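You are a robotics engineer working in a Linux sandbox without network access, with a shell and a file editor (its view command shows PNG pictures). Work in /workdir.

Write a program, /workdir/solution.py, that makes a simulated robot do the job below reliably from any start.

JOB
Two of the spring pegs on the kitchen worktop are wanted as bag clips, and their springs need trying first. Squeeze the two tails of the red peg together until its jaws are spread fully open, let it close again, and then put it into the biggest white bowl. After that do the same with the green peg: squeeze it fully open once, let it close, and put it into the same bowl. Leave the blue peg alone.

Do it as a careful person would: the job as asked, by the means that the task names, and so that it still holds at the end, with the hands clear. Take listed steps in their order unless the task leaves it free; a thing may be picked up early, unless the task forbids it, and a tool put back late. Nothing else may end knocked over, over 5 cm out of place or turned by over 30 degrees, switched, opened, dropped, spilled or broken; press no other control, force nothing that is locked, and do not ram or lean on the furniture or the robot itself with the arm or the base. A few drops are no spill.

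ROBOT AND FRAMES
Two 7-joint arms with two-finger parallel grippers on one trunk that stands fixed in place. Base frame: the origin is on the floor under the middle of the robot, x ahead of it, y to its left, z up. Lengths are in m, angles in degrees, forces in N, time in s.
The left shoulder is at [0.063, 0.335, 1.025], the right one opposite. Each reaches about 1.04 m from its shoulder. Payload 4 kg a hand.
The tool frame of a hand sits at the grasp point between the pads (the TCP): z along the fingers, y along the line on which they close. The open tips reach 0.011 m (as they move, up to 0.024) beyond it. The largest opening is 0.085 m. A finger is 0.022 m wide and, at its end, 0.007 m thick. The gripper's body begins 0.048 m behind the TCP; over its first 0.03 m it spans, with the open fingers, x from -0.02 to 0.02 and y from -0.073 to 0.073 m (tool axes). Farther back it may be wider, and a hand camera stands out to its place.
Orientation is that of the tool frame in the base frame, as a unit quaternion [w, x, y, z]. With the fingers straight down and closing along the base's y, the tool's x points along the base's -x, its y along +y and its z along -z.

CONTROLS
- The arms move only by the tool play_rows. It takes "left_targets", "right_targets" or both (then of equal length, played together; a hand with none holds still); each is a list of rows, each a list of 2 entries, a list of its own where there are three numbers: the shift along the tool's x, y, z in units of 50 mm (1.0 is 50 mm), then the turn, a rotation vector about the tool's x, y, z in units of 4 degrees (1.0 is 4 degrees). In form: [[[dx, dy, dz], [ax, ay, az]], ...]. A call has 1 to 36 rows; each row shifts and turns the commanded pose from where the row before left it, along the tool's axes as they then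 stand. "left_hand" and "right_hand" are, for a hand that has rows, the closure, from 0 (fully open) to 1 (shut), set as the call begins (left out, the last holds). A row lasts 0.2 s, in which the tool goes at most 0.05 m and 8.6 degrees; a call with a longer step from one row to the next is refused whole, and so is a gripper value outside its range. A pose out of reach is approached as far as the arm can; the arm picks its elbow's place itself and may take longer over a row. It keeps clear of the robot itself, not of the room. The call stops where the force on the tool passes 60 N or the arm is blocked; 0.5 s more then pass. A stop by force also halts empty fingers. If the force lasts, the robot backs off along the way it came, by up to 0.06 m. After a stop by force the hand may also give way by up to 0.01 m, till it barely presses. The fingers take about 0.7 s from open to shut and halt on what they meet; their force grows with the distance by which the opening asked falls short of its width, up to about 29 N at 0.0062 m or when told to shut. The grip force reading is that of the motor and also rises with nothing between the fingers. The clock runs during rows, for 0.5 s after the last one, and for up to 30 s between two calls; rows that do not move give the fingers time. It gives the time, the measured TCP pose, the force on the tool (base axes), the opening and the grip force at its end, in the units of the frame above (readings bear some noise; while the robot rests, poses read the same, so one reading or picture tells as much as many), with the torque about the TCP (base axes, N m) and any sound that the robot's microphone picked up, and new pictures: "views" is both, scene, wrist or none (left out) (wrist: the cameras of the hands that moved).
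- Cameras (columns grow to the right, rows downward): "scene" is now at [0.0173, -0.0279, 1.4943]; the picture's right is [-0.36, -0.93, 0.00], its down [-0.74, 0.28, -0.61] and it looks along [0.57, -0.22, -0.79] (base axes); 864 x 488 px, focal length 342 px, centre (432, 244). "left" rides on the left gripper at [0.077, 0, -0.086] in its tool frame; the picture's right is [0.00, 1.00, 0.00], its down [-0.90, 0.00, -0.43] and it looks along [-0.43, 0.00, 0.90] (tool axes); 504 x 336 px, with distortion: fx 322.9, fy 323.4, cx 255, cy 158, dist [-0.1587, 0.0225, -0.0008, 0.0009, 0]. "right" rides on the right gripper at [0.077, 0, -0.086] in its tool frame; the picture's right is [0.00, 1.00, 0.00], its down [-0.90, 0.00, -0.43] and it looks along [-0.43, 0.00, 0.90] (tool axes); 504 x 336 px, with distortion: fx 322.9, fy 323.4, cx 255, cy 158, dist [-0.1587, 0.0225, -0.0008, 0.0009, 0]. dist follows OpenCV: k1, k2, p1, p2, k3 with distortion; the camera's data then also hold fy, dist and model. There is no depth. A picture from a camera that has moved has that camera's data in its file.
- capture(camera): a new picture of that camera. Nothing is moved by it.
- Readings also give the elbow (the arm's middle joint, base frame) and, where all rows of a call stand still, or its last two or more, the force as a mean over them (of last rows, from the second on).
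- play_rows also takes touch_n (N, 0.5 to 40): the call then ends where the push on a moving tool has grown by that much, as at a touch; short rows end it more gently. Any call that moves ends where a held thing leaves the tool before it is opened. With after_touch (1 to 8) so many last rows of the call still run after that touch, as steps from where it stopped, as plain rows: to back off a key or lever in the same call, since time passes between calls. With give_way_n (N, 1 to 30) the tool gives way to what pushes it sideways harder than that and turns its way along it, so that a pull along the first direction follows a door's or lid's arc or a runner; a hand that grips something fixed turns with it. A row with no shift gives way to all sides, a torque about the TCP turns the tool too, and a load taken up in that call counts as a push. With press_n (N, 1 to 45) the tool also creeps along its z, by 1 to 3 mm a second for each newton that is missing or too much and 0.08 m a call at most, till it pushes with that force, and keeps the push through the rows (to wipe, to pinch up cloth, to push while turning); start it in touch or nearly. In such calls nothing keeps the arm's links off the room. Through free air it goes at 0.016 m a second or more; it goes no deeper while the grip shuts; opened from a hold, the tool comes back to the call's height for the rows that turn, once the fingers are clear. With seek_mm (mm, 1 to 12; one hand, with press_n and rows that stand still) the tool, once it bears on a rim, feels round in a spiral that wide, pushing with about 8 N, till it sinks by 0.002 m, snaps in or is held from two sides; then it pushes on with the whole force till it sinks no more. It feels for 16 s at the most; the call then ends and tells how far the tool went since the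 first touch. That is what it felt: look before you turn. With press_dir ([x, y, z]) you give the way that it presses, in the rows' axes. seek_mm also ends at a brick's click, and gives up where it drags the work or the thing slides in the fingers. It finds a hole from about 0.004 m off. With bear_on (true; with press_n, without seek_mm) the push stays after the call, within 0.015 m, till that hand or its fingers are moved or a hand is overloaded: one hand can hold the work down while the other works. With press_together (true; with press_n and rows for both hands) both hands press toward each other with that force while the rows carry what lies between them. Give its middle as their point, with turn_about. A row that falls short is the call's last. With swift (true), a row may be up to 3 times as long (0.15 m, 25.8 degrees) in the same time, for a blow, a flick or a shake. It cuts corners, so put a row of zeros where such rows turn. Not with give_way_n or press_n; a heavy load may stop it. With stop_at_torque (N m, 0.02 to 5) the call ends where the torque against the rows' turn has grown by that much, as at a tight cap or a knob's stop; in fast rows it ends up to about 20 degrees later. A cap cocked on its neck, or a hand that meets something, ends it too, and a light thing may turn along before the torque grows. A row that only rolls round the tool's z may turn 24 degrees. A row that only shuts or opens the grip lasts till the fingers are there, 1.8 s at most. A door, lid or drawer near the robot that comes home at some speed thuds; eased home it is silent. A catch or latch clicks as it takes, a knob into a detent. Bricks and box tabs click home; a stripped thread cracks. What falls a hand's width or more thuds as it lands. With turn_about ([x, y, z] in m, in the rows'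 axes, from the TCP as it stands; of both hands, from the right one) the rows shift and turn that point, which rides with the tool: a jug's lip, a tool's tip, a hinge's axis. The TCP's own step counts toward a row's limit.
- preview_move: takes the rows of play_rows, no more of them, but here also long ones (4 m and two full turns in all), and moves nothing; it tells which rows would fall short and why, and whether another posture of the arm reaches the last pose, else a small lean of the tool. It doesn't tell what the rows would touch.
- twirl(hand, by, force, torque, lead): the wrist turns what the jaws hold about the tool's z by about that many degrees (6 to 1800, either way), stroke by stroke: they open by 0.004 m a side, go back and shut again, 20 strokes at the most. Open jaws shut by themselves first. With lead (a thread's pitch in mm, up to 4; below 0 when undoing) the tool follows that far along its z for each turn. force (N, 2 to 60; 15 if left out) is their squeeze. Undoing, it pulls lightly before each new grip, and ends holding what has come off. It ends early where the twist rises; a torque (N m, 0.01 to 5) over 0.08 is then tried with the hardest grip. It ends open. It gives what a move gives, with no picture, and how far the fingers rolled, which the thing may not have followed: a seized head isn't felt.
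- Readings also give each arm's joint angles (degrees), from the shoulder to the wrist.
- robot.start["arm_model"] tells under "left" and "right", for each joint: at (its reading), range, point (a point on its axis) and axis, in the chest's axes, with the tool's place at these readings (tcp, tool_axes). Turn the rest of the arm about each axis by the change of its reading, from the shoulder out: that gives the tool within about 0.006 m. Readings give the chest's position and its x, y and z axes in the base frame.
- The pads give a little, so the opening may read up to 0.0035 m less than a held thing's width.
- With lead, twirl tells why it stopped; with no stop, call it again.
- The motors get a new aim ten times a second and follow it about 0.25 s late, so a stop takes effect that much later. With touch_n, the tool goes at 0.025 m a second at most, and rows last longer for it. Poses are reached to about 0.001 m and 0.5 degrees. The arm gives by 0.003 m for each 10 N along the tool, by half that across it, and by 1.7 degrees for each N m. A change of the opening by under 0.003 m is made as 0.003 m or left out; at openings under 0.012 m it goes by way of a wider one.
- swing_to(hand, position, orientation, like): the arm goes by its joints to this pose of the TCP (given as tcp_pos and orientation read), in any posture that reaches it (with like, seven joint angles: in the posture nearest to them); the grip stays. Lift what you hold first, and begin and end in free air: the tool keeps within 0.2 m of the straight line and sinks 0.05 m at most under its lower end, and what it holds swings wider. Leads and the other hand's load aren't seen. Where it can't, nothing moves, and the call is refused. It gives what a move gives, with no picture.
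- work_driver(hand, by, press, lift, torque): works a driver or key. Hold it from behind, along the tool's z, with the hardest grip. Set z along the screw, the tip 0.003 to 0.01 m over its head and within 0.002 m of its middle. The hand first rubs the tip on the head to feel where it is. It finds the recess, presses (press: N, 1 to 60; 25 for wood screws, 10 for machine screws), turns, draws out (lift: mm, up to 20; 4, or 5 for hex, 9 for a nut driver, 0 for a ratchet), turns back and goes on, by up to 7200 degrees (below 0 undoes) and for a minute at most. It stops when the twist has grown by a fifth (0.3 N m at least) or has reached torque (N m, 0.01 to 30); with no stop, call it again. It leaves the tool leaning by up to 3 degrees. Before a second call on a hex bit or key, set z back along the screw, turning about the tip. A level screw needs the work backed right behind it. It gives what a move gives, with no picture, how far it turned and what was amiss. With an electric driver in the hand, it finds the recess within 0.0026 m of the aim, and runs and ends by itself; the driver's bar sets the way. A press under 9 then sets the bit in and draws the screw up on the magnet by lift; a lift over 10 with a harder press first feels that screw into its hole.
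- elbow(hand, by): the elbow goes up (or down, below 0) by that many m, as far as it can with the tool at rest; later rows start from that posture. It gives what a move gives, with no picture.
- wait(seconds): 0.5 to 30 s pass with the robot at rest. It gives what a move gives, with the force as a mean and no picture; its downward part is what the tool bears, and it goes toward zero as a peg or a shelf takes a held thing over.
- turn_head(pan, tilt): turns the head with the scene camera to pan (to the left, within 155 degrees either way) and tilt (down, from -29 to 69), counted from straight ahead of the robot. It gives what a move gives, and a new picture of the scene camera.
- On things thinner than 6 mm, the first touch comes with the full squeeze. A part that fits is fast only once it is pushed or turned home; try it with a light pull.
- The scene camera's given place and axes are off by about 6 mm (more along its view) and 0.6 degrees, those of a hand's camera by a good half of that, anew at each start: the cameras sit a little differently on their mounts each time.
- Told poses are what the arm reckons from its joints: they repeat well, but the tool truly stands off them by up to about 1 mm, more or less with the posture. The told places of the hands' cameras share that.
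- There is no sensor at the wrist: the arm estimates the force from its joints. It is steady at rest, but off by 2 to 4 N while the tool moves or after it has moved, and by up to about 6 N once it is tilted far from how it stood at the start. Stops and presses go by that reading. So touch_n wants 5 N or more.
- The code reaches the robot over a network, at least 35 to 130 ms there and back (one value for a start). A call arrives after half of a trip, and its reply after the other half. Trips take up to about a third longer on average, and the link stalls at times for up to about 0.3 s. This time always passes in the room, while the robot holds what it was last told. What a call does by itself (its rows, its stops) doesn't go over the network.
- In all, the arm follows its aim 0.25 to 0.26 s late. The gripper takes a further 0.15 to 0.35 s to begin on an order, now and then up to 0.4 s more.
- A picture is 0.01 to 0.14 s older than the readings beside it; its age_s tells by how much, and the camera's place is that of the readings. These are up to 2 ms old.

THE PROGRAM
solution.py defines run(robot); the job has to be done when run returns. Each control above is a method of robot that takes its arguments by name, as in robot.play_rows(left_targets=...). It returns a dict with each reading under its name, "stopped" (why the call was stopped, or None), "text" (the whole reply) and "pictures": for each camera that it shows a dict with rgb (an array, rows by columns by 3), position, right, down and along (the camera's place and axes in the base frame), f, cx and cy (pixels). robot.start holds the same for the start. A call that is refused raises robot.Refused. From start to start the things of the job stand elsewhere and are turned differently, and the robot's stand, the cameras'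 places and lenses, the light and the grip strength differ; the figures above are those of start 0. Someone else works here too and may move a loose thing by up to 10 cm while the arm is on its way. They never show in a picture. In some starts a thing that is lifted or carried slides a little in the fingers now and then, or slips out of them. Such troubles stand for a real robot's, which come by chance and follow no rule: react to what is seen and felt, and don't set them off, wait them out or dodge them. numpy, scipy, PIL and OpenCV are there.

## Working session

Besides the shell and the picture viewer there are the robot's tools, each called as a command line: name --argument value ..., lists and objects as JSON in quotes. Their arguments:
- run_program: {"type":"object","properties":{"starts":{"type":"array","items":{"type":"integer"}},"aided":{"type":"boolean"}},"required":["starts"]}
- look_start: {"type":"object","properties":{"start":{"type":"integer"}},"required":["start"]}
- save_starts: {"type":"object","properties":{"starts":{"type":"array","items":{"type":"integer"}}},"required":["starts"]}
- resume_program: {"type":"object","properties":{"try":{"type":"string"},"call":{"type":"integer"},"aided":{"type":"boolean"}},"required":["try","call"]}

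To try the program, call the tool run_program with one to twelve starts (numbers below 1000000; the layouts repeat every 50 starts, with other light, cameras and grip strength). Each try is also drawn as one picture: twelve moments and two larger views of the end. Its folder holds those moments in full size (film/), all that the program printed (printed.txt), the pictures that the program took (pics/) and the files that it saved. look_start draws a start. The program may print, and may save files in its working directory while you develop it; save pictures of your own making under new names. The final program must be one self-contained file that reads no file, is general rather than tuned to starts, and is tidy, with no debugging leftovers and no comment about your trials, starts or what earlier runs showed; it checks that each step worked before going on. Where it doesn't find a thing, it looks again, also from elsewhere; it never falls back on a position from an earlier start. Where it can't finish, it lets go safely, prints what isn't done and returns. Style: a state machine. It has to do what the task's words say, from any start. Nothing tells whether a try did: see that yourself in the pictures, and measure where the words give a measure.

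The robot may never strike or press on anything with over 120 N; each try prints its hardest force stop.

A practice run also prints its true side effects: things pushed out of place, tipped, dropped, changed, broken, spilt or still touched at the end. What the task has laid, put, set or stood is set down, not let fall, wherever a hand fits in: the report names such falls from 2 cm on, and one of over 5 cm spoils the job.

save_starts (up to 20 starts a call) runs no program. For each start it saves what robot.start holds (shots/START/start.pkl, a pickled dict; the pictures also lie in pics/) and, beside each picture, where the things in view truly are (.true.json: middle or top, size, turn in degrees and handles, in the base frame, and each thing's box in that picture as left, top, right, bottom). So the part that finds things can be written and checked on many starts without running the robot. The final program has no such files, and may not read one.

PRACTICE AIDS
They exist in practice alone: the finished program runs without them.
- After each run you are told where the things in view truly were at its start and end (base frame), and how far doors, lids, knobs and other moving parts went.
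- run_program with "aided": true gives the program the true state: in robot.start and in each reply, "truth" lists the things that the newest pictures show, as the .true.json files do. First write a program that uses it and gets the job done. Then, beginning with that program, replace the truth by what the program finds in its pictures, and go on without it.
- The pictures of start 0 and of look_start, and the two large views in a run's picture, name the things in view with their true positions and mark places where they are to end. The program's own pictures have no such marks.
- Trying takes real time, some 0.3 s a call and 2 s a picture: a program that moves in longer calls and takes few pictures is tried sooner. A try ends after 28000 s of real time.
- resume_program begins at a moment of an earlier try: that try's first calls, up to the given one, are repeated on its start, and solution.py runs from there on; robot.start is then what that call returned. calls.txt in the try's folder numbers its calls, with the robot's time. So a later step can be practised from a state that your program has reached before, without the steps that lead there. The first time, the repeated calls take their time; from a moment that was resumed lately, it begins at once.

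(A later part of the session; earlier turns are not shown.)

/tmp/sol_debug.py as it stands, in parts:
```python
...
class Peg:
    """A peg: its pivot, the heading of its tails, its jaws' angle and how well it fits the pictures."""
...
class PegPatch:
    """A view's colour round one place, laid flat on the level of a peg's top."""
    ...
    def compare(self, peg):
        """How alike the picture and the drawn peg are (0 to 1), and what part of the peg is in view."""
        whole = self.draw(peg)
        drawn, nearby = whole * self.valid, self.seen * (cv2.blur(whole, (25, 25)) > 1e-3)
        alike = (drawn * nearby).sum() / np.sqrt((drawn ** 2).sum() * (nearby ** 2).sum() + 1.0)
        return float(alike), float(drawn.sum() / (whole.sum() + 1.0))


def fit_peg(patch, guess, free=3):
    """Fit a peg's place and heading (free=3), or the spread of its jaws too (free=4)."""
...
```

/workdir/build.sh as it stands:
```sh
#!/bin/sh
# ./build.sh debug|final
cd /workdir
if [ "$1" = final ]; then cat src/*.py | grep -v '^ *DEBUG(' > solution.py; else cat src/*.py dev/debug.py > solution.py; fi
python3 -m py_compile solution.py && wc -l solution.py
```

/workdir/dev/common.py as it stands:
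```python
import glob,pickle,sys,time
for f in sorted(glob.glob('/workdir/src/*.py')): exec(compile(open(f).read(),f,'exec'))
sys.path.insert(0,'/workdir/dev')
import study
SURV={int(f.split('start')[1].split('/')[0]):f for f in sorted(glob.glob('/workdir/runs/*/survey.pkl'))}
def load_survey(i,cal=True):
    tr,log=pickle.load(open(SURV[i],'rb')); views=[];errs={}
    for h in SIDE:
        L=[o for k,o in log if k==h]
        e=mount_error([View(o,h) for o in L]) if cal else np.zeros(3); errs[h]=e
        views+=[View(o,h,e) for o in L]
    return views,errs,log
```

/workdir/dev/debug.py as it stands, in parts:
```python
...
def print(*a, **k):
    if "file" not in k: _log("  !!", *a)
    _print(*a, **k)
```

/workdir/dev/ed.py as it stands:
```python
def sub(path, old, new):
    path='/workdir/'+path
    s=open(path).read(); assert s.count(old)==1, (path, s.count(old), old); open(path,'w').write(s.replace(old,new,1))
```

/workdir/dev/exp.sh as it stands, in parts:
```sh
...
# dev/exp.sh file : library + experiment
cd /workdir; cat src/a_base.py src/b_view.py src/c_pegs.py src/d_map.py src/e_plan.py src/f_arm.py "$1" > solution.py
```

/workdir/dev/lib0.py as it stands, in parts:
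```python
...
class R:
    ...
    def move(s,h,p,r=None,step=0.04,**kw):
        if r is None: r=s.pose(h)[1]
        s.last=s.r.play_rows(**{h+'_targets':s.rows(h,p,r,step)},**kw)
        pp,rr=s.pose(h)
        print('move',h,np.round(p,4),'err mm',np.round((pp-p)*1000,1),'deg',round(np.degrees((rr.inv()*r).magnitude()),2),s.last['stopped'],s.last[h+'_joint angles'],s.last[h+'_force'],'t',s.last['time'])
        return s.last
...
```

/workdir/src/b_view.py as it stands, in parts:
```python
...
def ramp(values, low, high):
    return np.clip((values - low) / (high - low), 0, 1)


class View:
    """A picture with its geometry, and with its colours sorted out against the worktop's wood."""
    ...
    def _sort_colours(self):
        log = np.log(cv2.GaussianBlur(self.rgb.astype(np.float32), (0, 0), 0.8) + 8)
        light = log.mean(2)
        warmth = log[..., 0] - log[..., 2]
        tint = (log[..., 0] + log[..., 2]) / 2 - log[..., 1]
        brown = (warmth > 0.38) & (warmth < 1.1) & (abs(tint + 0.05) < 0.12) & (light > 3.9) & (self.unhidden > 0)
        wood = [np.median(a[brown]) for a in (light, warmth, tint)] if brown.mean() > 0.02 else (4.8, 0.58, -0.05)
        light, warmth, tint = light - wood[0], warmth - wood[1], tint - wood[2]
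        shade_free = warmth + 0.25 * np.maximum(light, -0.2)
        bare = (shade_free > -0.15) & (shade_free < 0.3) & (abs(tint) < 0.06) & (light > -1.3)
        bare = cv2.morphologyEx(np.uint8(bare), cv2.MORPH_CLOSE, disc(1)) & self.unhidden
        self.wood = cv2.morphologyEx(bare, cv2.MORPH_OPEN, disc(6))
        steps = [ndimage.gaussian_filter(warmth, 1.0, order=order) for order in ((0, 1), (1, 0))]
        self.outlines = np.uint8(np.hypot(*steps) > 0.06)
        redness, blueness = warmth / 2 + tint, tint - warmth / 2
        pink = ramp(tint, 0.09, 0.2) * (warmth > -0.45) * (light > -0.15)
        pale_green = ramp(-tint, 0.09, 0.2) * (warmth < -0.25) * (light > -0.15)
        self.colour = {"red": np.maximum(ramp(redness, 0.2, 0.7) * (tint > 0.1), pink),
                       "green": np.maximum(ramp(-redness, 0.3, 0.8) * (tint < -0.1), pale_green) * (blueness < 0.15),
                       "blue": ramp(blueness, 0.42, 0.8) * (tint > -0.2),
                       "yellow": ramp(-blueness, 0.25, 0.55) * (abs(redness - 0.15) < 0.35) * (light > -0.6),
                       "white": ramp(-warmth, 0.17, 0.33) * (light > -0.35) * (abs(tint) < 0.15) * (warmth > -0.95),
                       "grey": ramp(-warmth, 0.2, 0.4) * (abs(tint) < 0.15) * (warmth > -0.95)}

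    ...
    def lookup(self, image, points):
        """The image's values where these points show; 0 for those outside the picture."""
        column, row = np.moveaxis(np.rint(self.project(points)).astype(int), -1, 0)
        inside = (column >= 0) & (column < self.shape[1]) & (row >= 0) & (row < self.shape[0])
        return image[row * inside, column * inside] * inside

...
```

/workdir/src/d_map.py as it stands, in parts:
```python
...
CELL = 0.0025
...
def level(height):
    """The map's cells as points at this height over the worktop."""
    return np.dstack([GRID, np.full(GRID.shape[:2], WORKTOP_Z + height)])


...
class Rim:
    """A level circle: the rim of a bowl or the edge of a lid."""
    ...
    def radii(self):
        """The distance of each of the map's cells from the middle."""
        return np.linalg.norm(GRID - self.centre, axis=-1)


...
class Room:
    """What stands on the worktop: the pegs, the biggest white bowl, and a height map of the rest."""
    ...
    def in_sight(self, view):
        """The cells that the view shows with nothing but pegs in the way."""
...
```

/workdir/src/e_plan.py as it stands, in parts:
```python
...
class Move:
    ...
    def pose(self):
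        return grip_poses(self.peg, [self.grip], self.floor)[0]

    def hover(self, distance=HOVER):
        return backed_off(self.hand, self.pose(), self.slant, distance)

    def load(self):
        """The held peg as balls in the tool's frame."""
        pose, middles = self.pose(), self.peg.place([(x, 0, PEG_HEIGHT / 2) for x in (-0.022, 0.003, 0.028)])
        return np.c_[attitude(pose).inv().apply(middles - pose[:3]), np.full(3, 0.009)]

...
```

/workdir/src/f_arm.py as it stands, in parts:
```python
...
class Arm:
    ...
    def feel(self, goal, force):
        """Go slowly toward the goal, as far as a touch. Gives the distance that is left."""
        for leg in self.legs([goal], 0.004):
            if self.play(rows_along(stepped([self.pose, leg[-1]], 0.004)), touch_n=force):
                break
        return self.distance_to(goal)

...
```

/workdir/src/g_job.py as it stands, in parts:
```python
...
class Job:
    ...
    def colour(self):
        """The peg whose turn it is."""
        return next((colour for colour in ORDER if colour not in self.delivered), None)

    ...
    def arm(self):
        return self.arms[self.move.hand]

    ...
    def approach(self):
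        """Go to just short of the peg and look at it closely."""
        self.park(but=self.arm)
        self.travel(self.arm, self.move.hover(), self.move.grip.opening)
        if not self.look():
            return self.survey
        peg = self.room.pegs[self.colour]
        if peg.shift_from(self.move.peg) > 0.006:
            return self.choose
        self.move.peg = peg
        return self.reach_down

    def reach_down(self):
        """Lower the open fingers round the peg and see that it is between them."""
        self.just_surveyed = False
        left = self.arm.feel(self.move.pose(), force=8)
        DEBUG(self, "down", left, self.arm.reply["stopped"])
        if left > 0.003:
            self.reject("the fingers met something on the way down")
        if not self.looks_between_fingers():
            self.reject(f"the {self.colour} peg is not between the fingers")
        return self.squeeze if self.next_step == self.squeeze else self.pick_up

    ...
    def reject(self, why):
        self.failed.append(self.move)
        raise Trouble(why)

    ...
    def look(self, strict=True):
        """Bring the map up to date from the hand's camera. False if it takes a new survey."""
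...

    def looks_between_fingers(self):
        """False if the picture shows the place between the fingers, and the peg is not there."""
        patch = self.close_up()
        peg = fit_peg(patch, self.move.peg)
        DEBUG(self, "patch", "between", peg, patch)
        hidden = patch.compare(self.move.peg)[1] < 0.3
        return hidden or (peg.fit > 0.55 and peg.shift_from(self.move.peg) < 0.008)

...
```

```bash
cd /workdir && cat > dev/t20.py <<'E'
exec(open('/workdir/dev/common.py').read())
def DEBUG(*a): pass
import multiprocessing as mp
def one(f):
    reply,hand,me,col,pegs,bowl,h,wt=pickle.load(open(f,'rb'))
    v=View(reply,hand,me); R=Room.__new__(Room); R.bowl=Rim(**bowl); R.heights=np.float64(h)
    out=[f[5:],None,None]
    if pegs['green']:
        p=Peg(**pegs['green']); patch=PegPatch(v,'green',p.pivot,R.in_sight(v))
        if patch.compare(p)[1]>.5: out[1]=fit_peg(patch,p).fit
    pts=level(0.015)[R.bowl.radii()<0.6*R.bowl.radius]
    out[2]=v.lookup(v.colour['green']*v.unhidden,pts).sum()*CELL**2*1e4
    return out
fs=sorted(glob.glob('runs/02[5-7]*/look*.pkl')+glob.glob('runs/03[34]*/look*.pkl'))
with mp.Pool(4) as P: res=P.map(one,fs)
pickle.dump(res,open(sys.argv[1],'wb'))
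fits=np.array([r[1] for r in res if r[1] is not None]); print(len(fits),np.sort(fits)[:16].round(2),np.median(fits))
b=np.array([r[2] for r in res]); print(np.sort(b[b>0.05]).round(1))
E
python3 dev/t20.py /tmp/a.pkl && python3 - <<'E'
exec(open('/workdir/dev/ed.py').read())
sub('src/b_view.py', """        pale_green = ramp(-tint, 0.09, 0.2) * (warmth < -0.25) * (light > -0.15)
""", """        pale_green = ramp(-tint, 0.04, 0.13) * (warmth < -0.25) * (light > -0.15) * (blueness < 0.2)
""")
sub('src/b_view.py', """np.maximum(ramp(-redness, 0.3, 0.8) * (tint < -0.1), pale_green) * (blueness < 0.15),""", """np.maximum(ramp(-redness, 0.3, 0.8) * (tint < -0.1) * (blueness < 0.15), pale_green),""")
E
python3 dev/t20.py /tmp/b.pkl
```

```text
173 [0.82 0.83 0.84 0.84 0.84 0.85 0.85 0.86 0.86 0.86 0.86 0.86 0.86 0.87
 0.87 0.87] 0.9029541611671448
[1.  1.6 1.6 1.7 1.8 1.9 2.3 2.4 2.7 2.8 3.  3.4 3.6 3.6 3.8 3.9 4.  4.
 4.  4.  4.1 4.1 4.3 4.5 4.6 4.7 4.7 4.8 4.8 4.9 4.9 5.2 5.3 5.3 5.4 5.4
 5.4 5.5 5.6 5.6 5.6 5.6 5.7 5.7 5.7 5.8 5.8 6.  6.  6.3 6.4 6.5 6.6 6.8
 6.8 6.9 6.9 8.6]
173 [0.83 0.83 0.84 0.85 0.86 0.86 0.86 0.86 0.87 0.87 0.87 0.87 0.87 0.87
 0.87 0.88] 0.9064621329307556
[1.  1.6 1.6 1.7 1.9 1.9 2.4 2.8 2.8 2.8 3.1 3.7 3.7 3.8 3.9 4.  4.  4.
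 4.1 4.1 4.1 4.2 4.4 4.6 4.7 4.7 4.7 4.8 4.9 5.  5.1 5.3 5.4 5.5 5.5 5.6
 5.7 5.7 5.8 5.9 5.9 5.9 5.9 6.  6.  6.  6.1 6.3 6.3 6.4 6.5 6.9 7.1 7.2
 7.2 7.2 7.7 8.6]
```

```bash
cd /workdir && python3 - <<'E'
exec(open('/workdir/dev/ed.py').read())
sub('src/g_job.py', '''        """Lower the open fingers round the peg and see that it is between them."""
        self.just_surveyed = False
        left = self.arm.feel(self.move.pose(), force=8)
        DEBUG(self, "down", left, self.arm.reply["stopped"])
        if left > 0.003:
            self.reject("the fingers met something on the way down")
        if not self.looks_between_fingers():
            self.reject(f"the {self.colour} peg is not between the fingers")
''', '''        """Lower the open fingers round the peg, with a look before they can touch it and one before they close."""
        self.just_surveyed = False
        for goal in (self.move.hover(0.025), self.move.pose()):
            left = self.arm.feel(goal, force=8)
            DEBUG(self, "down", left, self.arm.reply["stopped"])
            if left > 0.003:
                self.reject("the fingers met something on the way down")
            if not self.peg_looks_in_place():
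                self.reject(f"the {self.colour} peg is not where it was")
''')
sub('src/g_job.py', '''    def looks_between_fingers(self):
        """False if the picture shows the place between the fingers, and the peg is not there."""''', '''    def peg_looks_in_place(self):
        """False if the picture shows the place that the fingers are going for, and the peg is not there."""''')
sub('src/g_job.py', "peg.fit > 0.55 and", "peg.fit > 0.4 and")
sub('src/g_job.py', '''        if not self.look():
            return self.survey
        peg = self.room.pegs[self.colour]
        if peg.shift''', '''        if not self.look():
            self.failed += [self.move] * self.just_surveyed
            return self.survey
        peg = self.room.pegs[self.colour]
        if peg.shift''')
E
./build.sh debug; grep -n "175s" -B12 runs/034_start36/log.txt | cut -c1-160 | head -14
```

```text
1380 solution.py
58-  between#14 w 0.0266 f 0.0 spr 0.0 fit 0.86 vis 1.00 shift 0.8
59-154s pick_up green
60-  gripped 0.0144 40.8
61-155s lift green
62-  lifted [0.0, 0.0, 0.0, 0.0, 0.0, 0.0]
63-158s put_in_bowl green
64-  down: left a-11 t0 p0 r0 o31 slant1.0 cl7.0 worth9.2 (0.5802,-0.1307) yaw -40.0 spr 0.0 fit 1.00 [0.572, -0.124, 0.942, -0.0, -0.0, -40.0]
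65-  route [[0.57, -0.12, 1.05, 7.0, -6.0, -40.0]]
66-  look ok=True surprise=0 bowl [ 0.5829 -0.1329] 0.93 green None joints [-131.0, -53.9, -131.1, 26.1, -41.9, 98.0, 10.9]
67-  down 0.0086 stopped in row 4 (left hand): the force on the tool changed  0.0137
68-174s check_bowl green
69-  look ok=True surprise=0 bowl [ 0.5829 -0.1329] 0.93 green None joints [-130.7, -54.7, -127.9, 25.2, -44.6, 99.1, 10.6]
70:175s survey None
```

```bash
cd /workdir && python3 - <<'E'
exec(open('/workdir/dev/ed.py').read())
sub('src/g_job.py', '''            self.failed += [self.move] * self.just_surveyed
''', '''            if self.just_surveyed:
                self.failed.append(self.move)
''')
E
./build.sh debug
```

```text
1381 solution.py
```

run_program --starts '[305,100,107,109,118,104,106,110,112,115]'

```text
start 305: the program ran to its end; ended at 274 s after 141 calls; force stops 0; side effects: none; picture: runs/036_start305/film.png
truly, at the start (base frame, m): first peg lever middle [0.89, -0.133, 0.915], turned to -0.0 degrees (shut 0.0, open 24.0); clothes peg middle [0.892, -0.143, 0.915], turned -163.0 degrees; noodle bowl middle [0.671, -0.203, 0.946], turned 23.0 degrees; fifth peg lever middle [0.722, 0.145, 0.915], turned to -0.0 degrees (shut 0.0, open 24.0); clothes peg middle [0.724, 0.135, 0.915], turned -157.0 degrees; fourth peg lever middle [0.591, -0.025, 0.915], turned to -0.0 degrees (shut 0.0, open 24.0); dipping dish middle [0.63, 0.2, 0.927], turned 180.0 degrees; clothes peg middle [0.589, -0.036, 0.915], turned 180.0 degrees; dipping sauce bottle lid middle [0.75, 0.2, 1.073], turned -90.0 degrees; dish sponge middle [0.595, 0.35, 0.925]; dipping sauce bottle middle [0.75, 0.2, 0.994], turned -90.0 degrees
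truly, at the end (base frame, m): noodle bowl middle [0.671, -0.203, 0.946], turned 23.0 degrees; fifth peg lever middle [0.666, -0.199, 0.93], turned to -0.0 degrees (shut 0.0, open 24.0); clothes peg middle [0.676, -0.202, 0.93], turned -100.0 degrees; dish sponge middle [0.595, 0.35, 0.925]; green scouring sponge middle [0.595, 0.53, 0.922]; mango cube middle [0.662, -0.414, 0.925], turned -171.0 degrees; mango cube middle [0.663, -0.449, 0.925], turned -176.0 degrees; mango plate middle [0.68, -0.43, 0.919], turned 171.0 degrees; mango cube middle [0.699, -0.449, 0.925], turned 180.0 degrees; mango cube middle [0.7, -0.412, 0.925], turned -169.0 degrees
truly, parts that move: first peg lever turns from 0 (shut) to 24 (open) degrees: -0 at the start, -0 to 24 on the way, -0 at the end; fifth peg lever turns from 0 (shut) to 24 (open) degrees: -0 at the start, -0 to 24 on the way, -0 at the end; fourth peg lever turns from 0 (shut) to 24 (open) degrees: -0 at the start, -0 to -0 on the way, -0 at the end; steamer switch slides from 0 (shut) to 2 (open) mm: -0 at the start, -0 to -0 on the way, -0 at the end; blender speed dial turns from 0 (shut) to 120 (open) degrees: 0 at the start, 0 to 0 on the way, 0 at the end; blender drive turns from 0 (shut) to 180 (open) degrees: -0 at the start, -0 to -0 on the way, -0 at the end
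Trouble: the left arm was stopped: stopped in row 3 (left hand): the held thing left the tool; the commanded pose is now the measured one

start 100: the program ran to its end; ended at 217 s after 122 calls; force stops 0; side effects: none; picture: runs/036_start100/film.png
truly, at the start (base frame, m): first peg lever middle [0.674, -0.033, 0.915], turned to -0.0 degrees (shut 0.0, open 24.0); clothes peg middle [0.67, -0.023, 0.915], turned 30.0 degrees; noodle bowl middle [0.623, -0.197, 0.946], turned 123.0 degrees; fifth peg lever middle [0.55, 0.01, 0.915], turned to -0.0 degrees (shut 0.0, open 24.0); clothes peg middle [0.557, 0.018, 0.915], turned -32.0 degrees; fourth peg lever middle [0.541, -0.025, 0.915], turned to -0.0 degrees (shut 0.0, open 24.0); clothes peg middle [0.539, -0.036, 0.915], turned 180.0 degrees; dipping dish middle [0.58, 0.2, 0.927], turned 180.0 degrees; dish sponge middle [0.545, 0.35, 0.925]; dipping sauce bottle middle [0.7, 0.2, 0.994], turned -90.0 degrees; mango cube middle [0.612, -0.413, 0.925], turned -171.0 degrees
truly, at the end (base frame, m): noodle bowl middle [0.623, -0.197, 0.946], turned 123.0 degrees; fifth peg lever middle [0.626, -0.203, 0.93], turned to -0.0 degrees (shut 0.0, open 24.0); clothes peg middle [0.618, -0.196, 0.93], turned 61.0 degrees; dish sponge middle [0.545, 0.35, 0.925]; mango cube middle [0.613, -0.448, 0.925], turned -176.0 degrees; mango cube middle [0.612, -0.413, 0.925], turned -171.0 degrees; mango plate middle [0.63, -0.43, 0.919], turned 171.0 degrees; mango cube middle [0.649, -0.449, 0.925], turned 180.0 degrees; mango cube middle [0.65, -0.412, 0.925], turned -169.0 degrees; dipping dish middle [0.58, 0.2, 0.927], turned 180.0 degrees; dipping sauce bottle lid middle [0.7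, 0.2, 1.073], turned -90.0 degrees
truly, parts that move: first peg lever turns from 0 (shut) to 24 (open) degrees: -0 at the start, -0 to 24 on the way, -0 at the end; fifth peg lever turns from 0 (shut) to 24 (open) degrees: -0 at the start, -0 to 24 on the way, -0 at the end; fourth peg lever turns from 0 (shut) to 24 (open) degrees: -0 at the start, -0 to -0 on the way, -0 at the end; steamer switch slides from 0 (shut) to 2 (open) mm: -0 at the start, -0 to -0 on the way, -0 at the end; blender speed dial turns from 0 (shut) to 120 (open) degrees: 0 at the start, 0 to 0 on the way, 0 at the end; blender drive turns from 0 (shut) to 180 (open) degrees: -0 at the start, -0 to -0 on the way, -0 at the end

start 107: the program ran to its end; ended at 333 s after 172 calls; force stops 0; side effects: none; picture: runs/036_start107/film.png
truly, at the start (base frame, m): first peg lever middle [0.826, 0.223, 0.915], turned to -0.0 degrees (shut 0.0, open 24.0); clothes peg middle [0.82, 0.232, 0.915], turned 47.0 degrees; noodle bowl middle [0.676, -0.177, 0.946], turned 94.0 degrees; fifth peg lever middle [0.565, 0.281, 0.915], turned to -0.0 degrees (shut 0.0, open 24.0); clothes peg middle [0.554, 0.281, 0.915], turned 98.0 degrees; dish sponge middle [0.595, 0.4, 0.925]; clothes peg middle [0.589, 0.014, 0.915], turned -180.0 degrees; fourth peg lever middle [0.591, 0.025, 0.915], turned to -0.0 degrees (shut 0.0, open 24.0); dipping dish middle [0.63, 0.25, 0.927], turned -180.0 degrees; dipping sauce bottle lid middle [0.75, 0.25, 1.073], turned -90.0 degrees; green scouring sponge middle [0.595, 0.58, 0.922]; dipping sauce bottle middle [0.75, 0.25, 0.994], turned -90.0 degrees
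truly, at the end (base frame, m): first peg lever middle [0.677, -0.176, 0.919], turned to -0.0 degrees (shut 0.0, open 24.0); clothes peg middle [0.671, -0.168, 0.919], turned 48.0 degrees; noodle bowl middle [0.676, -0.177, 0.946], turned 94.0 degrees; fifth peg lever middle [0.678, -0.171, 0.93], turned to -0.0 degrees (shut 0.0, open 24.0); clothes peg middle [0.67, -0.177, 0.93], turned 140.0 degrees; dish sponge middle [0.595, 0.4, 0.925]; green scouring sponge middle [0.595, 0.58, 0.922]; mango cube middle [0.663, -0.398, 0.925], turned -176.0 degrees; mango cube middle [0.662, -0.363, 0.925], turned -171.0 degrees; dipping dish middle [0.63, 0.25, 0.927], turned -180.0 degrees; mango plate middle [0.68, -0.38, 0.919], turned 171.0 degrees; mango cube middle [0.699, -0.399, 0.925], turned 180.0 degrees; mango cube middle [0.7, -0.362, 0.925], turned -169.0 degrees
truly, parts that move: first peg lever turns from 0 (shut) to 24 (open) degrees: -0 at the start, -0 to 24 on the way, -0 at the end; fifth peg lever turns from 0 (shut) to 24 (open) degrees: -0 at the start, -0 to 24 on the way, -0 at the end; fourth peg lever turns from 0 (shut) to 24 (open) degrees: -0 at the start, -0 to -0 on the way, -0 at the end; steamer switch slides from 0 (shut) to 2 (open) mm: -0 at the start, -0 to -0 on the way, -0 at the end; blender speed dial turns from 0 (shut) to 120 (open) degrees: 0 at the start, 0 to 0 on the way, 0 at the end; blender drive turns from 0 (shut) to 180 (open) degrees: -0 at the start, -0 to -0 on the way, -0 at the end
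Trouble: the red peg slipped out of the fingers on the way down
Trouble: the red peg is not where it was
Trouble: the red peg slipped out of the fingers on the way down

start 109: the program ran to its end; ended at 319 s after 167 calls; force stops 0; side effects: none; picture: runs/036_start109/film.png
truly, at the start (base frame, m): first peg lever middle [0.497, -0.063, 0.915], turned to -0.0 degrees (shut 0.0, open 24.0); clothes peg middle [0.507, -0.066, 0.915], turned -99.0 degrees; noodle bowl middle [0.64, -0.12, 0.946], turned 171.0 degrees; fifth peg lever middle [0.644, 0.191, 0.915], turned to -0.0 degrees (shut 0.0, open 24.0); clothes peg middle [0.644, 0.18, 0.915], turned -167.0 degrees; clothes peg middle [0.539, 0.014, 0.915], turned 180.0 degrees; fourth peg lever middle [0.541, 0.025, 0.915], turned to -0.0 degrees (shut 0.0, open 24.0); dipping dish middle [0.58, 0.25, 0.927], turned 180.0 degrees; dipping sauce bottle lid middle [0.7, 0.25, 1.073], turned -90.0 degrees; mango cube middle [0.612, -0.363, 0.925], turned -171.0 degrees; dish sponge middle [0.545, 0.4, 0.925]; mango cube middle [0.613, -0.398, 0.925], turned -176.0 degrees; mango cube middle [0.65, -0.362, 0.925], turned -169.0 degrees; mango plate middle [0.63, -0.38, 0.919], turned 171.0 degrees
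truly, at the end (base frame, m): first peg lever middle [0.635, -0.125, 0.919], turned to -0.0 degrees (shut 0.0, open 24.0); clothes peg middle [0.643, -0.118, 0.919], turned -39.0 degrees; noodle bowl middle [0.64, -0.12, 0.946], turned 171.0 degrees; fifth peg lever middle [0.636, -0.118, 0.93], turned to -0.0 degrees (shut 0.0, open 24.0); clothes peg middle [0.637, -0.129, 0.93], turned -160.0 degrees; dish sponge middle [0.545, 0.4, 0.925]; green scouring sponge middle [0.545, 0.58, 0.922]; mango cube middle [0.613, -0.398, 0.925], turned -176.0 degrees; mango cube middle [0.612, -0.363, 0.925], turned -171.0 degrees; mango plate middle [0.63, -0.38, 0.919], turned 171.0 degrees; dipping dish middle [0.58, 0.25, 0.927], turned 180.0 degrees; mango cube middle [0.649, -0.399, 0.925], turned 180.0 degrees; mango cube middle [0.65, -0.362, 0.925], turned -169.0 degrees; dipping sauce bottle lid middle [0.7, 0.25, 1.073], turned -90.0 degrees; dipping sauce bottle middle [0.7, 0.25, 0.994], turned -90.0 degrees
truly, parts that move: first peg lever turns from 0 (shut) to 24 (open) degrees: -0 at the start, -0 to 24 on the way, -0 at the end; fifth peg lever turns from 0 (shut) to 24 (open) degrees: -0 at the start, -0 to 24 on the way, -0 at the end; fourth peg lever turns from 0 (shut) to 24 (open) degrees: -0 at the start, -0 to -0 on the way, -0 at the end; steamer switch slides from 0 (shut) to 2 (open) mm: -0 at the start, -0 to -0 on the way, -0 at the end; blender speed dial turns from 0 (shut) to 120 (open) degrees: 0 at the start, 0 to 0 on the way, 0 at the end; blender drive turns from 0 (shut) to 180 (open) degrees: -0 at the start, -0 to -0 on the way, -0 at the end
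Trouble: the red peg is not where it was
Trouble: the left arm was stopped: stopped in row 5 (left hand): the held thing left the tool; the commanded pose is now the measured one

start 118: the program ran to its end; ended at 277 s after 148 calls; force stops 0; side effects: none; picture: runs/036_start118/film.png
truly, at the start (base frame, m): first peg lever middle [0.808, -0.097, 0.915], turned to -0.0 degrees (shut 0.0, open 24.0); clothes peg middle [0.808, -0.108, 0.915], turned -170.0 degrees; noodle bowl middle [0.622, -0.157, 0.946], turned -9.0 degrees; fifth peg lever middle [0.576, 0.128, 0.915], turned to -0.0 degrees (shut 0.0, open 24.0); clothes peg middle [0.569, 0.136, 0.915], turned 51.0 degrees; fourth peg lever middle [0.591, 0.025, 0.915], turned to -0.0 degrees (shut 0.0, open 24.0); clothes peg middle [0.589, 0.014, 0.915], turned 180.0 degrees; dipping dish middle [0.63, 0.25, 0.927], turned 180.0 degrees; dish sponge middle [0.595, 0.4, 0.925]
truly, at the end (base frame, m): noodle bowl middle [0.675, -0.181, 0.946], turned -11.0 degrees; fifth peg lever middle [0.679, -0.186, 0.93], turned to -0.0 degrees (shut 0.0, open 24.0); clothes peg middle [0.669, -0.182, 0.93], turned 81.0 degrees; dish sponge middle [0.595, 0.4, 0.925]; green scouring sponge middle [0.595, 0.58, 0.922]; mango cube middle [0.663, -0.399, 0.925], turned -176.0 degrees; mango cube middle [0.662, -0.364, 0.925], turned -171.0 degrees; dipping dish middle [0.63, 0.25, 0.927], turned 180.0 degrees; mango plate middle [0.68, -0.38, 0.919], turned 171.0 degrees; mango cube middle [0.699, -0.399, 0.925], turned 180.0 degrees; mango cube middle [0.7, -0.362, 0.925], turned -169.0 degrees
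truly, parts that move: first peg lever turns from 0 (shut) to 24 (open) degrees: -0 at the start, -0 to 24 on the way, -0 at the end; fifth peg lever turns from 0 (shut) to 24 (open) degrees: -0 at the start, -0 to 24 on the way, -0 at the end; fourth peg lever turns from 0 (shut) to 24 (open) degrees: -0 at the start, -0 to -0 on the way, -0 at the end; steamer switch slides from 0 (shut) to 2 (open) mm: -0 at the start, -0 to -0 on the way, -0 at the end; blender speed dial turns from 0 (shut) to 120 (open) degrees: 0 at the start, 0 to 0 on the way, 0 at the end; blender drive turns from 0 (shut) to 180 (open) degrees: -0 at the start, -0 to -0 on the way, -0 at the end
Trouble: the fingers met something on the way down

start 104: the program ran to its end; ended at 291 s after 159 calls; force stops 0; side effects: none; picture: runs/036_start104/film.png
truly, at the start (base frame, m): first peg lever middle [0.681, 0.074, 0.915], turned to -0.0 degrees (shut 0.0, open 24.0); clothes peg middle [0.675, 0.065, 0.915], turned 154.0 degrees; noodle bowl middle [0.63, -0.152, 0.946], turned -142.0 degrees; fifth peg lever middle [0.792, 0.089, 0.915], turned to -0.0 degrees (shut 0.0, open 24.0); clothes peg middle [0.783, 0.093, 0.915], turned 77.0 degrees; clothes peg middle [0.589, 0.014, 0.915], turned 180.0 degrees; fourth peg lever middle [0.591, 0.025, 0.915], turned to -0.0 degrees (shut 0.0, open 24.0); dipping dish middle [0.63, 0.25, 0.927], turned 180.0 degrees; dipping sauce bottle lid middle [0.75, 0.25, 1.073], turned -90.0 degrees; dish sponge middle [0.595, 0.4, 0.925]
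truly, at the end (base frame, m): first peg lever middle [0.634, -0.152, 0.919], turned to -0.0 degrees (shut 0.0, open 24.0); clothes peg middle [0.624, -0.155, 0.919], turned 118.0 degrees; noodle bowl middle [0.63, -0.152, 0.946], turned -142.0 degrees; fifth peg lever middle [0.63, -0.147, 0.93], turned to -0.0 degrees (shut 0.0, open 24.0); clothes peg middle [0.624, -0.156, 0.93], turned 160.0 degrees; dish sponge middle [0.595, 0.4, 0.925]; mango cube middle [0.663, -0.399, 0.925], turned -176.0 degrees; mango cube middle [0.662, -0.364, 0.925], turned -171.0 degrees; dipping dish middle [0.63, 0.25, 0.927], turned 180.0 degrees; mango plate middle [0.68, -0.38, 0.919], turned 171.0 degrees; mango cube middle [0.699, -0.399, 0.925], turned 180.0 degrees; mango cube middle [0.7, -0.362, 0.925], turned -169.0 degrees
truly, parts that move: first peg lever turns from 0 (shut) to 24 (open) degrees: -0 at the start, -0 to 24 on the way, -0 at the end; fifth peg lever turns from 0 (shut) to 24 (open) degrees: -0 at the start, -0 to 24 on the way, -0 at the end; fourth peg lever turns from 0 (shut) to 24 (open) degrees: -0 at the start, -0 to -0 on the way, -0 at the end; steamer switch slides from 0 (shut) to 2 (open) mm: -0 at the start, -0 to -0 on the way, -0 at the end; blender speed dial turns from 0 (shut) to 120 (open) degrees: 0 at the start, 0 to 0 on the way, 0 at the end; blender drive turns from 0 (shut) to 180 (open) degrees: -0 at the start, -0 to -0 on the way, -0 at the end
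Trouble: the green peg slipped out of the fingers on the way down

start 106: the program ran to its end; ended at 174 s after 95 calls; force stops 0; side effects: none; picture: runs/036_start106/film.png
truly, at the start (base frame, m): first peg lever middle [0.669, -0.012, 0.915], turned to -0.0 degrees (shut 0.0, open 24.0); clothes peg middle [0.664, -0.021, 0.915], turned 162.0 degrees; noodle bowl middle [0.609, -0.155, 0.946], turned 86.0 degrees; fifth peg lever middle [0.617, 0.158, 0.915], turned to -0.0 degrees (shut 0.0, open 24.0); clothes peg middle [0.613, 0.149, 0.915], turned 165.0 degrees; fourth peg lever middle [0.591, 0.025, 0.915], turned to -0.0 degrees (shut 0.0, open 24.0); clothes peg middle [0.589, 0.014, 0.915], turned 180.0 degrees; dipping dish middle [0.63, 0.25, 0.927], turned 180.0 degrees; dipping sauce bottle lid middle [0.75, 0.25, 1.073], turned -90.0 degrees; dish sponge middle [0.595, 0.4, 0.925]
truly, at the end (base frame, m): first peg lever middle [0.616, -0.156, 0.919], turned to -0.0 degrees (shut 0.0, open 24.0); clothes peg middle [0.605, -0.156, 0.919], turned 99.0 degrees; noodle bowl middle [0.609, -0.155, 0.946], turned 86.0 degrees; fifth peg lever middle [0.611, -0.152, 0.93], turned to -0.0 degrees (shut 0.0, open 24.0); clothes peg middle [0.606, -0.161, 0.93], turned 160.0 degrees; dish sponge middle [0.595, 0.4, 0.925]; green scouring sponge middle [0.595, 0.58, 0.922]; mango cube middle [0.663, -0.399, 0.925], turned -176.0 degrees; mango cube middle [0.662, -0.364, 0.925], turned -171.0 degrees; dipping dish middle [0.63, 0.25, 0.927], turned 180.0 degrees; mango plate middle [0.68, -0.38, 0.919], turned 171.0 degrees; mango cube middle [0.699, -0.399, 0.925], turned 180.0 degrees; mango cube middle [0.7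, -0.362, 0.925], turned -169.0 degrees
truly, parts that move: first peg lever turns from 0 (shut) to 24 (open) degrees: -0 at the start, -0 to 24 on the way, -0 at the end; fifth peg lever turns from 0 (shut) to 24 (open) degrees: -0 at the start, -0 to 24 on the way, -0 at the end; fourth peg lever turns from 0 (shut) to 24 (open) degrees: -0 at the start, -0 to -0 on the way, -0 at the end; steamer switch slides from 0 (shut) to 2 (open) mm: -0 at the start, -0 to -0 on the way, -0 at the end; blender speed dial turns from 0 (shut) to 120 (open) degrees: 0 at the start, 0 to 0 on the way, 0 at the end; blender drive turns from 0 (shut) to 180 (open) degrees: -0 at the start, -0 to -0 on the way, -0 at the end

start 110: the program ran to its end; ended at 222 s after 120 calls; force stops 0; side effects: none; picture: runs/036_start110/film.png
truly, at the start (base frame, m): first peg lever middle [0.624, 0.113, 0.915], turned to -0.0 degrees (shut 0.0, open 24.0); clothes peg middle [0.613, 0.112, 0.915], turned 108.0 degrees; noodle bowl middle [0.539, -0.11, 0.946], turned 90.0 degrees; fifth peg lever middle [0.669, 0.095, 0.915], turned to -0.0 degrees (shut 0.0, open 24.0); clothes peg middle [0.658, 0.097, 0.915], turned 90.0 degrees; fourth peg lever middle [0.541, 0.075, 0.915], turned to -0.0 degrees (shut 0.0, open 24.0); clothes peg middle [0.539, 0.064, 0.915], turned 180.0 degrees; dipping dish middle [0.58, 0.3, 0.927], turned 180.0 degrees; dipping sauce bottle middle [0.7, 0.3, 0.994], turned -90.0 degrees; dish sponge middle [0.545, 0.45, 0.925]; mango cube middle [0.612, -0.313, 0.925], turned -171.0 degrees
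truly, at the end (base frame, m): first peg lever middle [0.534, -0.113, 0.919], turned to -0.0 degrees (shut 0.0, open 24.0); clothes peg middle [0.544, -0.109, 0.919], turned -59.0 degrees; noodle bowl middle [0.539, -0.11, 0.946], turned 90.0 degrees; fifth peg lever middle [0.542, -0.106, 0.93], turned to -0.0 degrees (shut 0.0, open 24.0); clothes peg middle [0.54, -0.116, 0.93], turned 178.0 degrees; dish sponge middle [0.545, 0.45, 0.925]; dipping dish middle [0.58, 0.3, 0.927], turned 180.0 degrees; mango cube middle [0.613, -0.348, 0.925], turned -176.0 degrees; green scouring sponge middle [0.545, 0.63, 0.922]; dipping sauce bottle lid middle [0.7, 0.3, 1.073], turned -90.0 degrees; mango cube middle [0.612, -0.313, 0.925], turned -171.0 degrees; mango plate middle [0.63, -0.33, 0.919], turned 171.0 degrees; mango cube middle [0.649, -0.349, 0.925], turned 180.0 degrees; mango cube middle [0.65, -0.312, 0.925], turned -169.0 degrees; dipping sauce bottle middle [0.7, 0.3, 0.994], turned -90.0 degrees
truly, parts that move: first peg lever turns from 0 (shut) to 24 (open) degrees: -0 at the start, -0 to 24 on the way, -0 at the end; fifth peg lever turns from 0 (shut) to 24 (open) degrees: -0 at the start, -0 to 24 on the way, -0 at the end; fourth peg lever turns from 0 (shut) to 24 (open) degrees: -0 at the start, -0 to -0 on the way, -0 at the end; steamer switch slides from 0 (shut) to 2 (open) mm: -0 at the start, -0 to -0 on the way, -0 at the end; blender speed dial turns from 0 (shut) to 120 (open) degrees: 0 at the start, 0 to 0 on the way, 0 at the end; blender drive turns from 0 (shut) to 180 (open) degrees: -0 at the start, -0 to -0 on the way, -0 at the end
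Trouble: the red peg is not where it was

start 112: the program ran to its end; ended at 264 s after 143 calls; force stops 0; side effects: none; picture: runs/036_start112/film.png
truly, at the start (base frame, m): first peg lever middle [0.701, 0.016, 0.915], turned to -0.0 degrees (shut 0.0, open 24.0); clothes peg middle [0.703, 0.005, 0.915], turned -163.0 degrees; noodle bowl middle [0.69, -0.12, 0.946], turned 171.0 degrees; fifth peg lever middle [0.613, 0.059, 0.915], turned to -0.0 degrees (shut 0.0, open 24.0); clothes peg middle [0.617, 0.069, 0.915], turned -8.0 degrees; clothes peg middle [0.589, 0.014, 0.915], turned 180.0 degrees; fourth peg lever middle [0.591, 0.025, 0.915], turned to -0.0 degrees (shut 0.0, open 24.0); dipping dish middle [0.63, 0.25, 0.927], turned 180.0 degrees; dipping sauce bottle lid middle [0.75, 0.25, 1.073], turned -90.0 degrees; dish sponge middle [0.595, 0.4, 0.925]
truly, at the end (base frame, m): first peg lever middle [0.697, -0.116, 0.919], turned to -0.0 degrees (shut 0.0, open 24.0); noodle bowl middle [0.69, -0.12, 0.946], turned 171.0 degrees; fifth peg lever middle [0.682, -0.131, 0.928], turned to -0.0 degrees (shut 0.0, open 24.0); clothes peg middle [0.68, -0.121, 0.929], turned 17.0 degrees; dish sponge middle [0.595, 0.4, 0.925]; green scouring sponge middle [0.595, 0.58, 0.922]; mango cube middle [0.663, -0.399, 0.925], turned -176.0 degrees; mango cube middle [0.662, -0.364, 0.925], turned -171.0 degrees; dipping dish middle [0.63, 0.25, 0.927], turned 180.0 degrees; mango plate middle [0.68, -0.38, 0.919], turned 171.0 degrees; mango cube middle [0.699, -0.399, 0.925], turned 180.0 degrees; mango cube middle [0.7, -0.362, 0.925], turned -169.0 degrees
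truly, parts that move: first peg lever turns from 0 (shut) to 24 (open) degrees: -0 at the start, -0 to 24 on the way, -0 at the end; fifth peg lever turns from 0 (shut) to 24 (open) degrees: -0 at the start, -0 to 24 on the way, -0 at the end; fourth peg lever turns from 0 (shut) to 24 (open) degrees: -0 at the start, -0 to -0 on the way, -0 at the end; steamer switch slides from 0 (shut) to 2 (open) mm: -0 at the start, -0 to -0 on the way, -0 at the end; blender speed dial turns from 0 (shut) to 120 (open) degrees: 0 at the start, 0 to 0 on the way, 0 at the end; blender drive turns from 0 (shut) to 180 (open) degrees: -0 at the start, -0 to -0 on the way, -0 at the end
Trouble: the green peg is not where it was

start 115: the program ran to its end; ended at 427 s after 225 calls; force stops 0; side effects: peg was pushed out of place; picture: runs/036_start115/film.png
truly, at the start (base frame, m): first peg lever middle [0.562, 0.022, 0.915], turned to -0.0 degrees (shut 0.0, open 24.0); clothes peg middle [0.564, 0.011, 0.915], turned -160.0 degrees; noodle bowl middle [0.611, -0.198, 0.946], turned -173.0 degrees; fifth peg lever middle [0.698, 0.158, 0.915], turned to -0.0 degrees (shut 0.0, open 24.0); clothes peg middle [0.696, 0.148, 0.915], turned 175.0 degrees; clothes peg middle [0.539, -0.036, 0.915], turned 180.0 degrees; fourth peg lever middle [0.541, -0.025, 0.915], turned to -0.0 degrees (shut 0.0, open 24.0); dipping dish middle [0.58, 0.2, 0.927], turned 180.0 degrees; dipping sauce bottle lid middle [0.7, 0.2, 1.073], turned -90.0 degrees; dish sponge middle [0.545, 0.35, 0.925]; dipping sauce bottle middle [0.7, 0.2, 0.994], turned -90.0 degrees
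truly, at the end (base frame, m): first peg lever middle [0.589, -0.253, 0.919], turned to -0.0 degrees (shut 0.0, open 24.0); clothes peg middle [0.594, -0.263, 0.919], turned -140.0 degrees; noodle bowl middle [0.592, -0.256, 0.946], turned -173.0 degrees; fifth peg lever middle [0.587, -0.26, 0.93], turned to -0.0 degrees (shut 0.0, open 24.0); clothes peg middle [0.597, -0.257, 0.93], turned -60.0 degrees; dish sponge middle [0.545, 0.35, 0.925]; green scouring sponge middle [0.545, 0.53, 0.922]; mango cube middle [0.613, -0.448, 0.925], turned -176.0 degrees; mango cube middle [0.612, -0.413, 0.925], turned -171.0 degrees; mango plate middle [0.63, -0.43, 0.919], turned 171.0 degrees; mango cube middle [0.649, -0.449, 0.925], turned 180.0 degrees; mango cube middle [0.65, -0.412, 0.925], turned -169.0 degrees; dipping dish middle [0.58, 0.2, 0.927], turned 180.0 degrees; dipping sauce bottle lid middle [0.7, 0.2, 1.073], turned -90.0 degrees
truly, parts that move: first peg lever turns from 0 (shut) to 24 (open) degrees: -0 at the start, -0 to 24 on the way, -0 at the end; fifth peg lever turns from 0 (shut) to 24 (open) degrees: -0 at the start, -0 to 24 on the way, -0 at the end; fourth peg lever turns from 0 (shut) to 24 (open) degrees: -0 at the start, -0 to -0 on the way, -0 at the end; steamer switch slides from 0 (shut) to 2 (open) mm: -0 at the start, -0 to -0 on the way, -0 at the end; blender speed dial turns from 0 (shut) to 120 (open) degrees: 0 at the start, 0 to 0 on the way, 0 at the end; blender drive turns from 0 (shut) to 180 (open) degrees: -0 at the start, -0 to -0 on the way, -0 at the end
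Trouble: the left arm was stopped: stopped in row 9 (left hand): the held thing left the tool; the commanded pose is now the measured one
Trouble: the left arm was stopped: stopped in row 8 (left hand): the held thing left the tool; the commanded pose is now the measured one
Trouble: the bowl is not where it was
```

```bash
cd /workdir && python3 dev/brief.py runs/036_start115 runs/036_start118 runs/036_start305 runs/036_start107 | sed 's/ d[0-9] b([^)]*)//g'; grep "  room" runs/036_start115/log.txt | cut -c1-260
```

```text
=== runs/036_start115 
[14s SURVEY] 
 put_aside l a-11 t-180 p0 r0 cl19.9 @0.56,0.02,-160 g14.1 !! the left arm was stopped: row 9 (left hand): the held thing left the tool 
[69s SURVEY] 
 roll_over l a4 t90 p0 r0 cl38.5 @0.64,0.00,-96 BACK g60.9 aside l a4 t90 p60 r0 cl12.0 @0.62,0.05,-120 !! the left arm was stopped: row 8 (left hand): the held thing left the tool 
[130s SURVEY] 
 squeeze r a32 t-180 p0 r0 cl11.8 @0.56,0.01,-135 SQ(9.6,20.3,v0.85) 
 put_in_bowl r a-11 t-180 p5 r0 cl33.9 @0.56,0.01,-134 g14.4 down r a-11 t-180 p5 r0 cl8.4 LOOK(False,49) !! the bowl is not where it was 
[231s SURVEY] 
 put_in_bowl r a-11 t-180 p0 r0 cl33.8 @0.56,0.01,-136 g14.4 down r a-11 t-180 p0 r0 cl9.0 d1 
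 put_aside r a4 t-90 p50 r0 cl22.0 @0.70,0.15,175 g62.1 aside r a4 t-90 p50 r0 cl20.3 @0.64,-0.09,80 d1 
 squeeze l a32 t-180 p10 r0 cl34.2 @0.64,-0.09,80 SQ(9.6,23.9,v0.92) 
 put_in_bowl r a-11 t0 p-10 r0 cl33.7 @0.64,-0.09,80 g14.1 down r a-11 t0 p-10 r0 cl10.0 d8!
=== runs/036_start118 
[14s SURVEY] 
 squeeze r a32 t-180 p15 r0 cl20.1 @0.81,-0.10,-170 SQ(10.0,20.5,v0.89) 
 put_in_bowl r a-11 t-180 p35 r-6 cl8.8 @0.81,-0.11,-170 d3 !! the fingers met something on the way down 
[89s SURVEY] 
 put_aside r a-11 t160 p20 r0 cl8.8 @0.81,-0.11,-171 g14.0 aside r a-11 t180 p20 r0 cl26.3 @0.70,-0.00,-120 d0 
 put_in_bowl r a-11 t-180 p10 r0 cl33.7 @0.70,-0.01,-117 LOOK(True,14) g14.0 down r a-11 t-180 p10 r0 cl9.0 d0 
 squeeze l a32 t-180 p0 r0 cl34.4 @0.57,0.13,48 SQ(9.7,22.7,v0.87) 
 put_in_bowl r a-11 t0 p0 r0 cl33.8 @0.57,0.13,50 g14.3 down r a-11 t0 p0 r0 cl7.9 d8!
=== runs/036_start305 
[14s SURVEY] 
 squeeze l a26 t150 p50 r0 cl1.8 @0.89,-0.14,-163 SQ(9.1,19.5,v0.59) g14.4 aside l a26 t180 p50 r0 cl20.5 @0.67,0.04,160 !! the left arm was stopped: row 3 (left hand): the held thing left the tool 
[80s SURVEY] 
 put_in_bowl r a-11 t-180 p0 r0 cl33.8 @0.60,0.04,-160 g14.4 down r a-11 t-180 p0 r0 cl7.9 d1 
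 squeeze l a32 t-180 p15 r6 cl14.7 @0.72,0.14,-156 SQ(10.3,20.7,v0.88) 
 put_aside r a-11 t-150 p40 r0 cl12.4 @0.72,0.14,-158 g13.7 aside r a-11 t-180 p40 r0 cl25.5 @0.67,0.04,160 d2 
 put_in_bowl r a-11 t-180 p10 r0 cl33.7 @0.67,0.04,158 g14.9 down r a-11 t-180 p15 r0 cl10.6 d9!
=== runs/036_start107 
[14s SURVEY] 
 put_aside r a-11 t20 p60 r0 cl8.1 @0.82,0.23,48 g13.2 aside r a-11 t0 p60 r0 cl13.8 @0.66,0.10,0 d19!LEFT !! the red peg slipped out of the fingers on the way down 
 squeeze l a32 t0 p0 r0 cl34.4 @0.64,0.10,-6 SQ(10.0,15.4,v0.33) 
 put_in_bowl r a-11 t0 p10 r0 cl33.7 @0.64,0.10,-6 !! the red peg is not where it was 
[140s SURVEY] 
 put_in_bowl r a-11 t0 p15 r6 cl15.6 @0.66,0.15,-15 g14.9 down r a-11 t0 p5 r0 cl9.1 d7!LEFT !! the red peg slipped out of the fingers on the way down 
 squeeze l a32 t-180 p-5 r0 cl17.6 @0.56,0.28,98 SQ(9.7,20.8,v0.85) 
 put_aside l a4 t-98 p20 r0 cl14.4 @0.56,0.28,99 g63.2 aside l a4 t-98 p20 r0 cl23.4 @0.70,-0.00,140 d1 
 put_in_bowl r a-11 t-180 p20 r0 cl32.2 @0.70,-0.00,139 g14.0 down r a-11 t-180 p20 r0 cl9.8 d8!
  room True ([0.6107, -0.1995], 0.0862, 0.0673) {'red': '(0.5635,0.0167) yaw -160.0 spr 0.0 fit 4.87', 'green': '(0.6999,0.1541) yaw 174.6 spr 0.0 fit 4.06', 'blue': '(0.5410,-0.0318) yaw 179.5 spr 0.0 fit 3.24'}
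  room True ([0.6105, -0.1999], 0.086, 0.0666) {'red': '(0.6389,0.0016) yaw -95.8 BACK spr 0.0 fit 10.17', 'green': '(0.7006,0.1550) yaw 173.7 spr 0.0 fit 2.93', 'blue': '(0.5390,-0.0335) yaw -180.5 spr 0.0 fit 3.24'}
  room True ([0.6117, -0.2], 0.0859, 0.0657) {'red': '(0.5605,0.0102) yaw -134.9 spr 0.0 fit 5.84', 'green': '(0.6978,0.1506) yaw 175.8 spr 0.0 fit 4.92', 'blue': '(0.5340,-0.0532) yaw 146.0 spr 0.0 fit 2.70'}
  room True ([0.5916, -0.2587], 0.0861, 0.0669) {'red': '(0.5603,0.0070) yaw -135.9 spr 0.0 fit 5.28', 'green': '(0.6998,0.1537) yaw 174.9 spr 0.0 fit 3.69', 'blue': '(0.5334,-0.0528) yaw 145.9 spr 0.0 fit 2.77'}
```

```bash
cd /workdir && sed -n '/roll_over red/,/130s/p' runs/036_start115/log.txt | cut -c1-200;  grep -n "12[0-9]\.[0-9] s\|11[5-9]\.[0-9] s" runs/036_start115/calls.txt | tr '\n' ';'; grep -h -B2 "held thing left" runs/0[23]*/log.txt | grep -E "route|lifted" | cut -c1-150
```

```text
126s roll_over red
  aside: left a4 t90 p60 r0 o78 slant1.0 cl12.0 worth2.2 (0.6168,0.0455) yaw -120.0 spr 0.0 fit 1.00 [0.613, 0.044, 0.929, 51.962, -30.0, -30.0]
  route [[0.55, 0.08, 0.97, 52.0, -30.0, -30.0]]
  !! Trouble: the left arm was stopped: stopped in row 8 (left hand): the held thing left the tool; the commanded pose is now the measured one
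130s recover red
54:54 116.5 s play_rows;55:55 117.7 s play_rows;56:56 118.5 s play_rows;57:57 119.9 s play_rows;58:58 121.1 s play_rows;59:59 121.9 s play_rows;60:60 123.4 s play_rows;61:61 125.9 s play_rows;62:62 127.7 s preview_move;  route [[0.77, 0.19, 1.17, 27.0, -4.0, -1.0], [0.59, 0.1, 1.17, 9.0, -3.0, -20.0], [0.61, 0.09, 1.02, 9.0, -3.0, -20.0]]
  route [[0.59, -0.09, 1.05, 5.0, -9.0, -60.0]]
  route [[0.7, 0.08, 1.07, 9.0, -24.0, -84.0], [0.62, -0.12, 1.07, 6.0, -17.0, -80.0], [0.62, -0.12, 1.05, 4.0, -16.0, -80.0]]
  route [[0.36, -0.44, 1.2, 10.0, -0.0, -0.0]]
  route [[0.77, 0.23, 1.07, 30.0, -0.0, -1.0], [0.57, 0.13, 1.07, 23.0, -19.0, -40.0], [0.6, 0.11, 1.01, 23.0, -19.0, -40.0]]
  route [[0.58, -0.11, 1.05, 5.0, -4.0, -120.0]]
  lifted [-0.03, 0.0, 0.0, 0.0, 0.0, 0.0]
  route [[0.61, 0.06, 1.0, 35.0, 20.0, 30.0]]
  route [[0.81, 0.21, 1.07, 27.0, 57.0, 68.0], [0.56, 0.09, 1.07, 60.0, -0.0, -0.0], [0.56, 0.09, 0.97, 60.0, -0.0, -0.0]]
  route [[0.62, 0.15, 1.07, 21.0, 7.0, -15.0], [0.66, -0.19, 1.07, 4.0, 3.0, 40.0], [0.66, -0.19, 1.05, 4.0, 3.0, 40.0]]
  route [[0.47, -0.14, 1.07, 5.0, -1.0, -9.0], [0.57, 0.1, 1.07, 5.0, -2.0, -20.0], [0.58, 0.1, 1.02, 5.0, -2.0, -20.0]]
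  lifted [0.0, 0.0, 0.0, 0.0, 0.0, 0.0]
  route [[0.55, 0.08, 0.97, 52.0, -30.0, -30.0]]
  route [[0.75, -0.11, 1.03, 48.0, -12.0, -14.0], [0.52, 0.09, 1.03, 47.0, -17.0, -20.0], [0.57, 0.08, 0.99, 47.0, -17.0, -20.0]]
```

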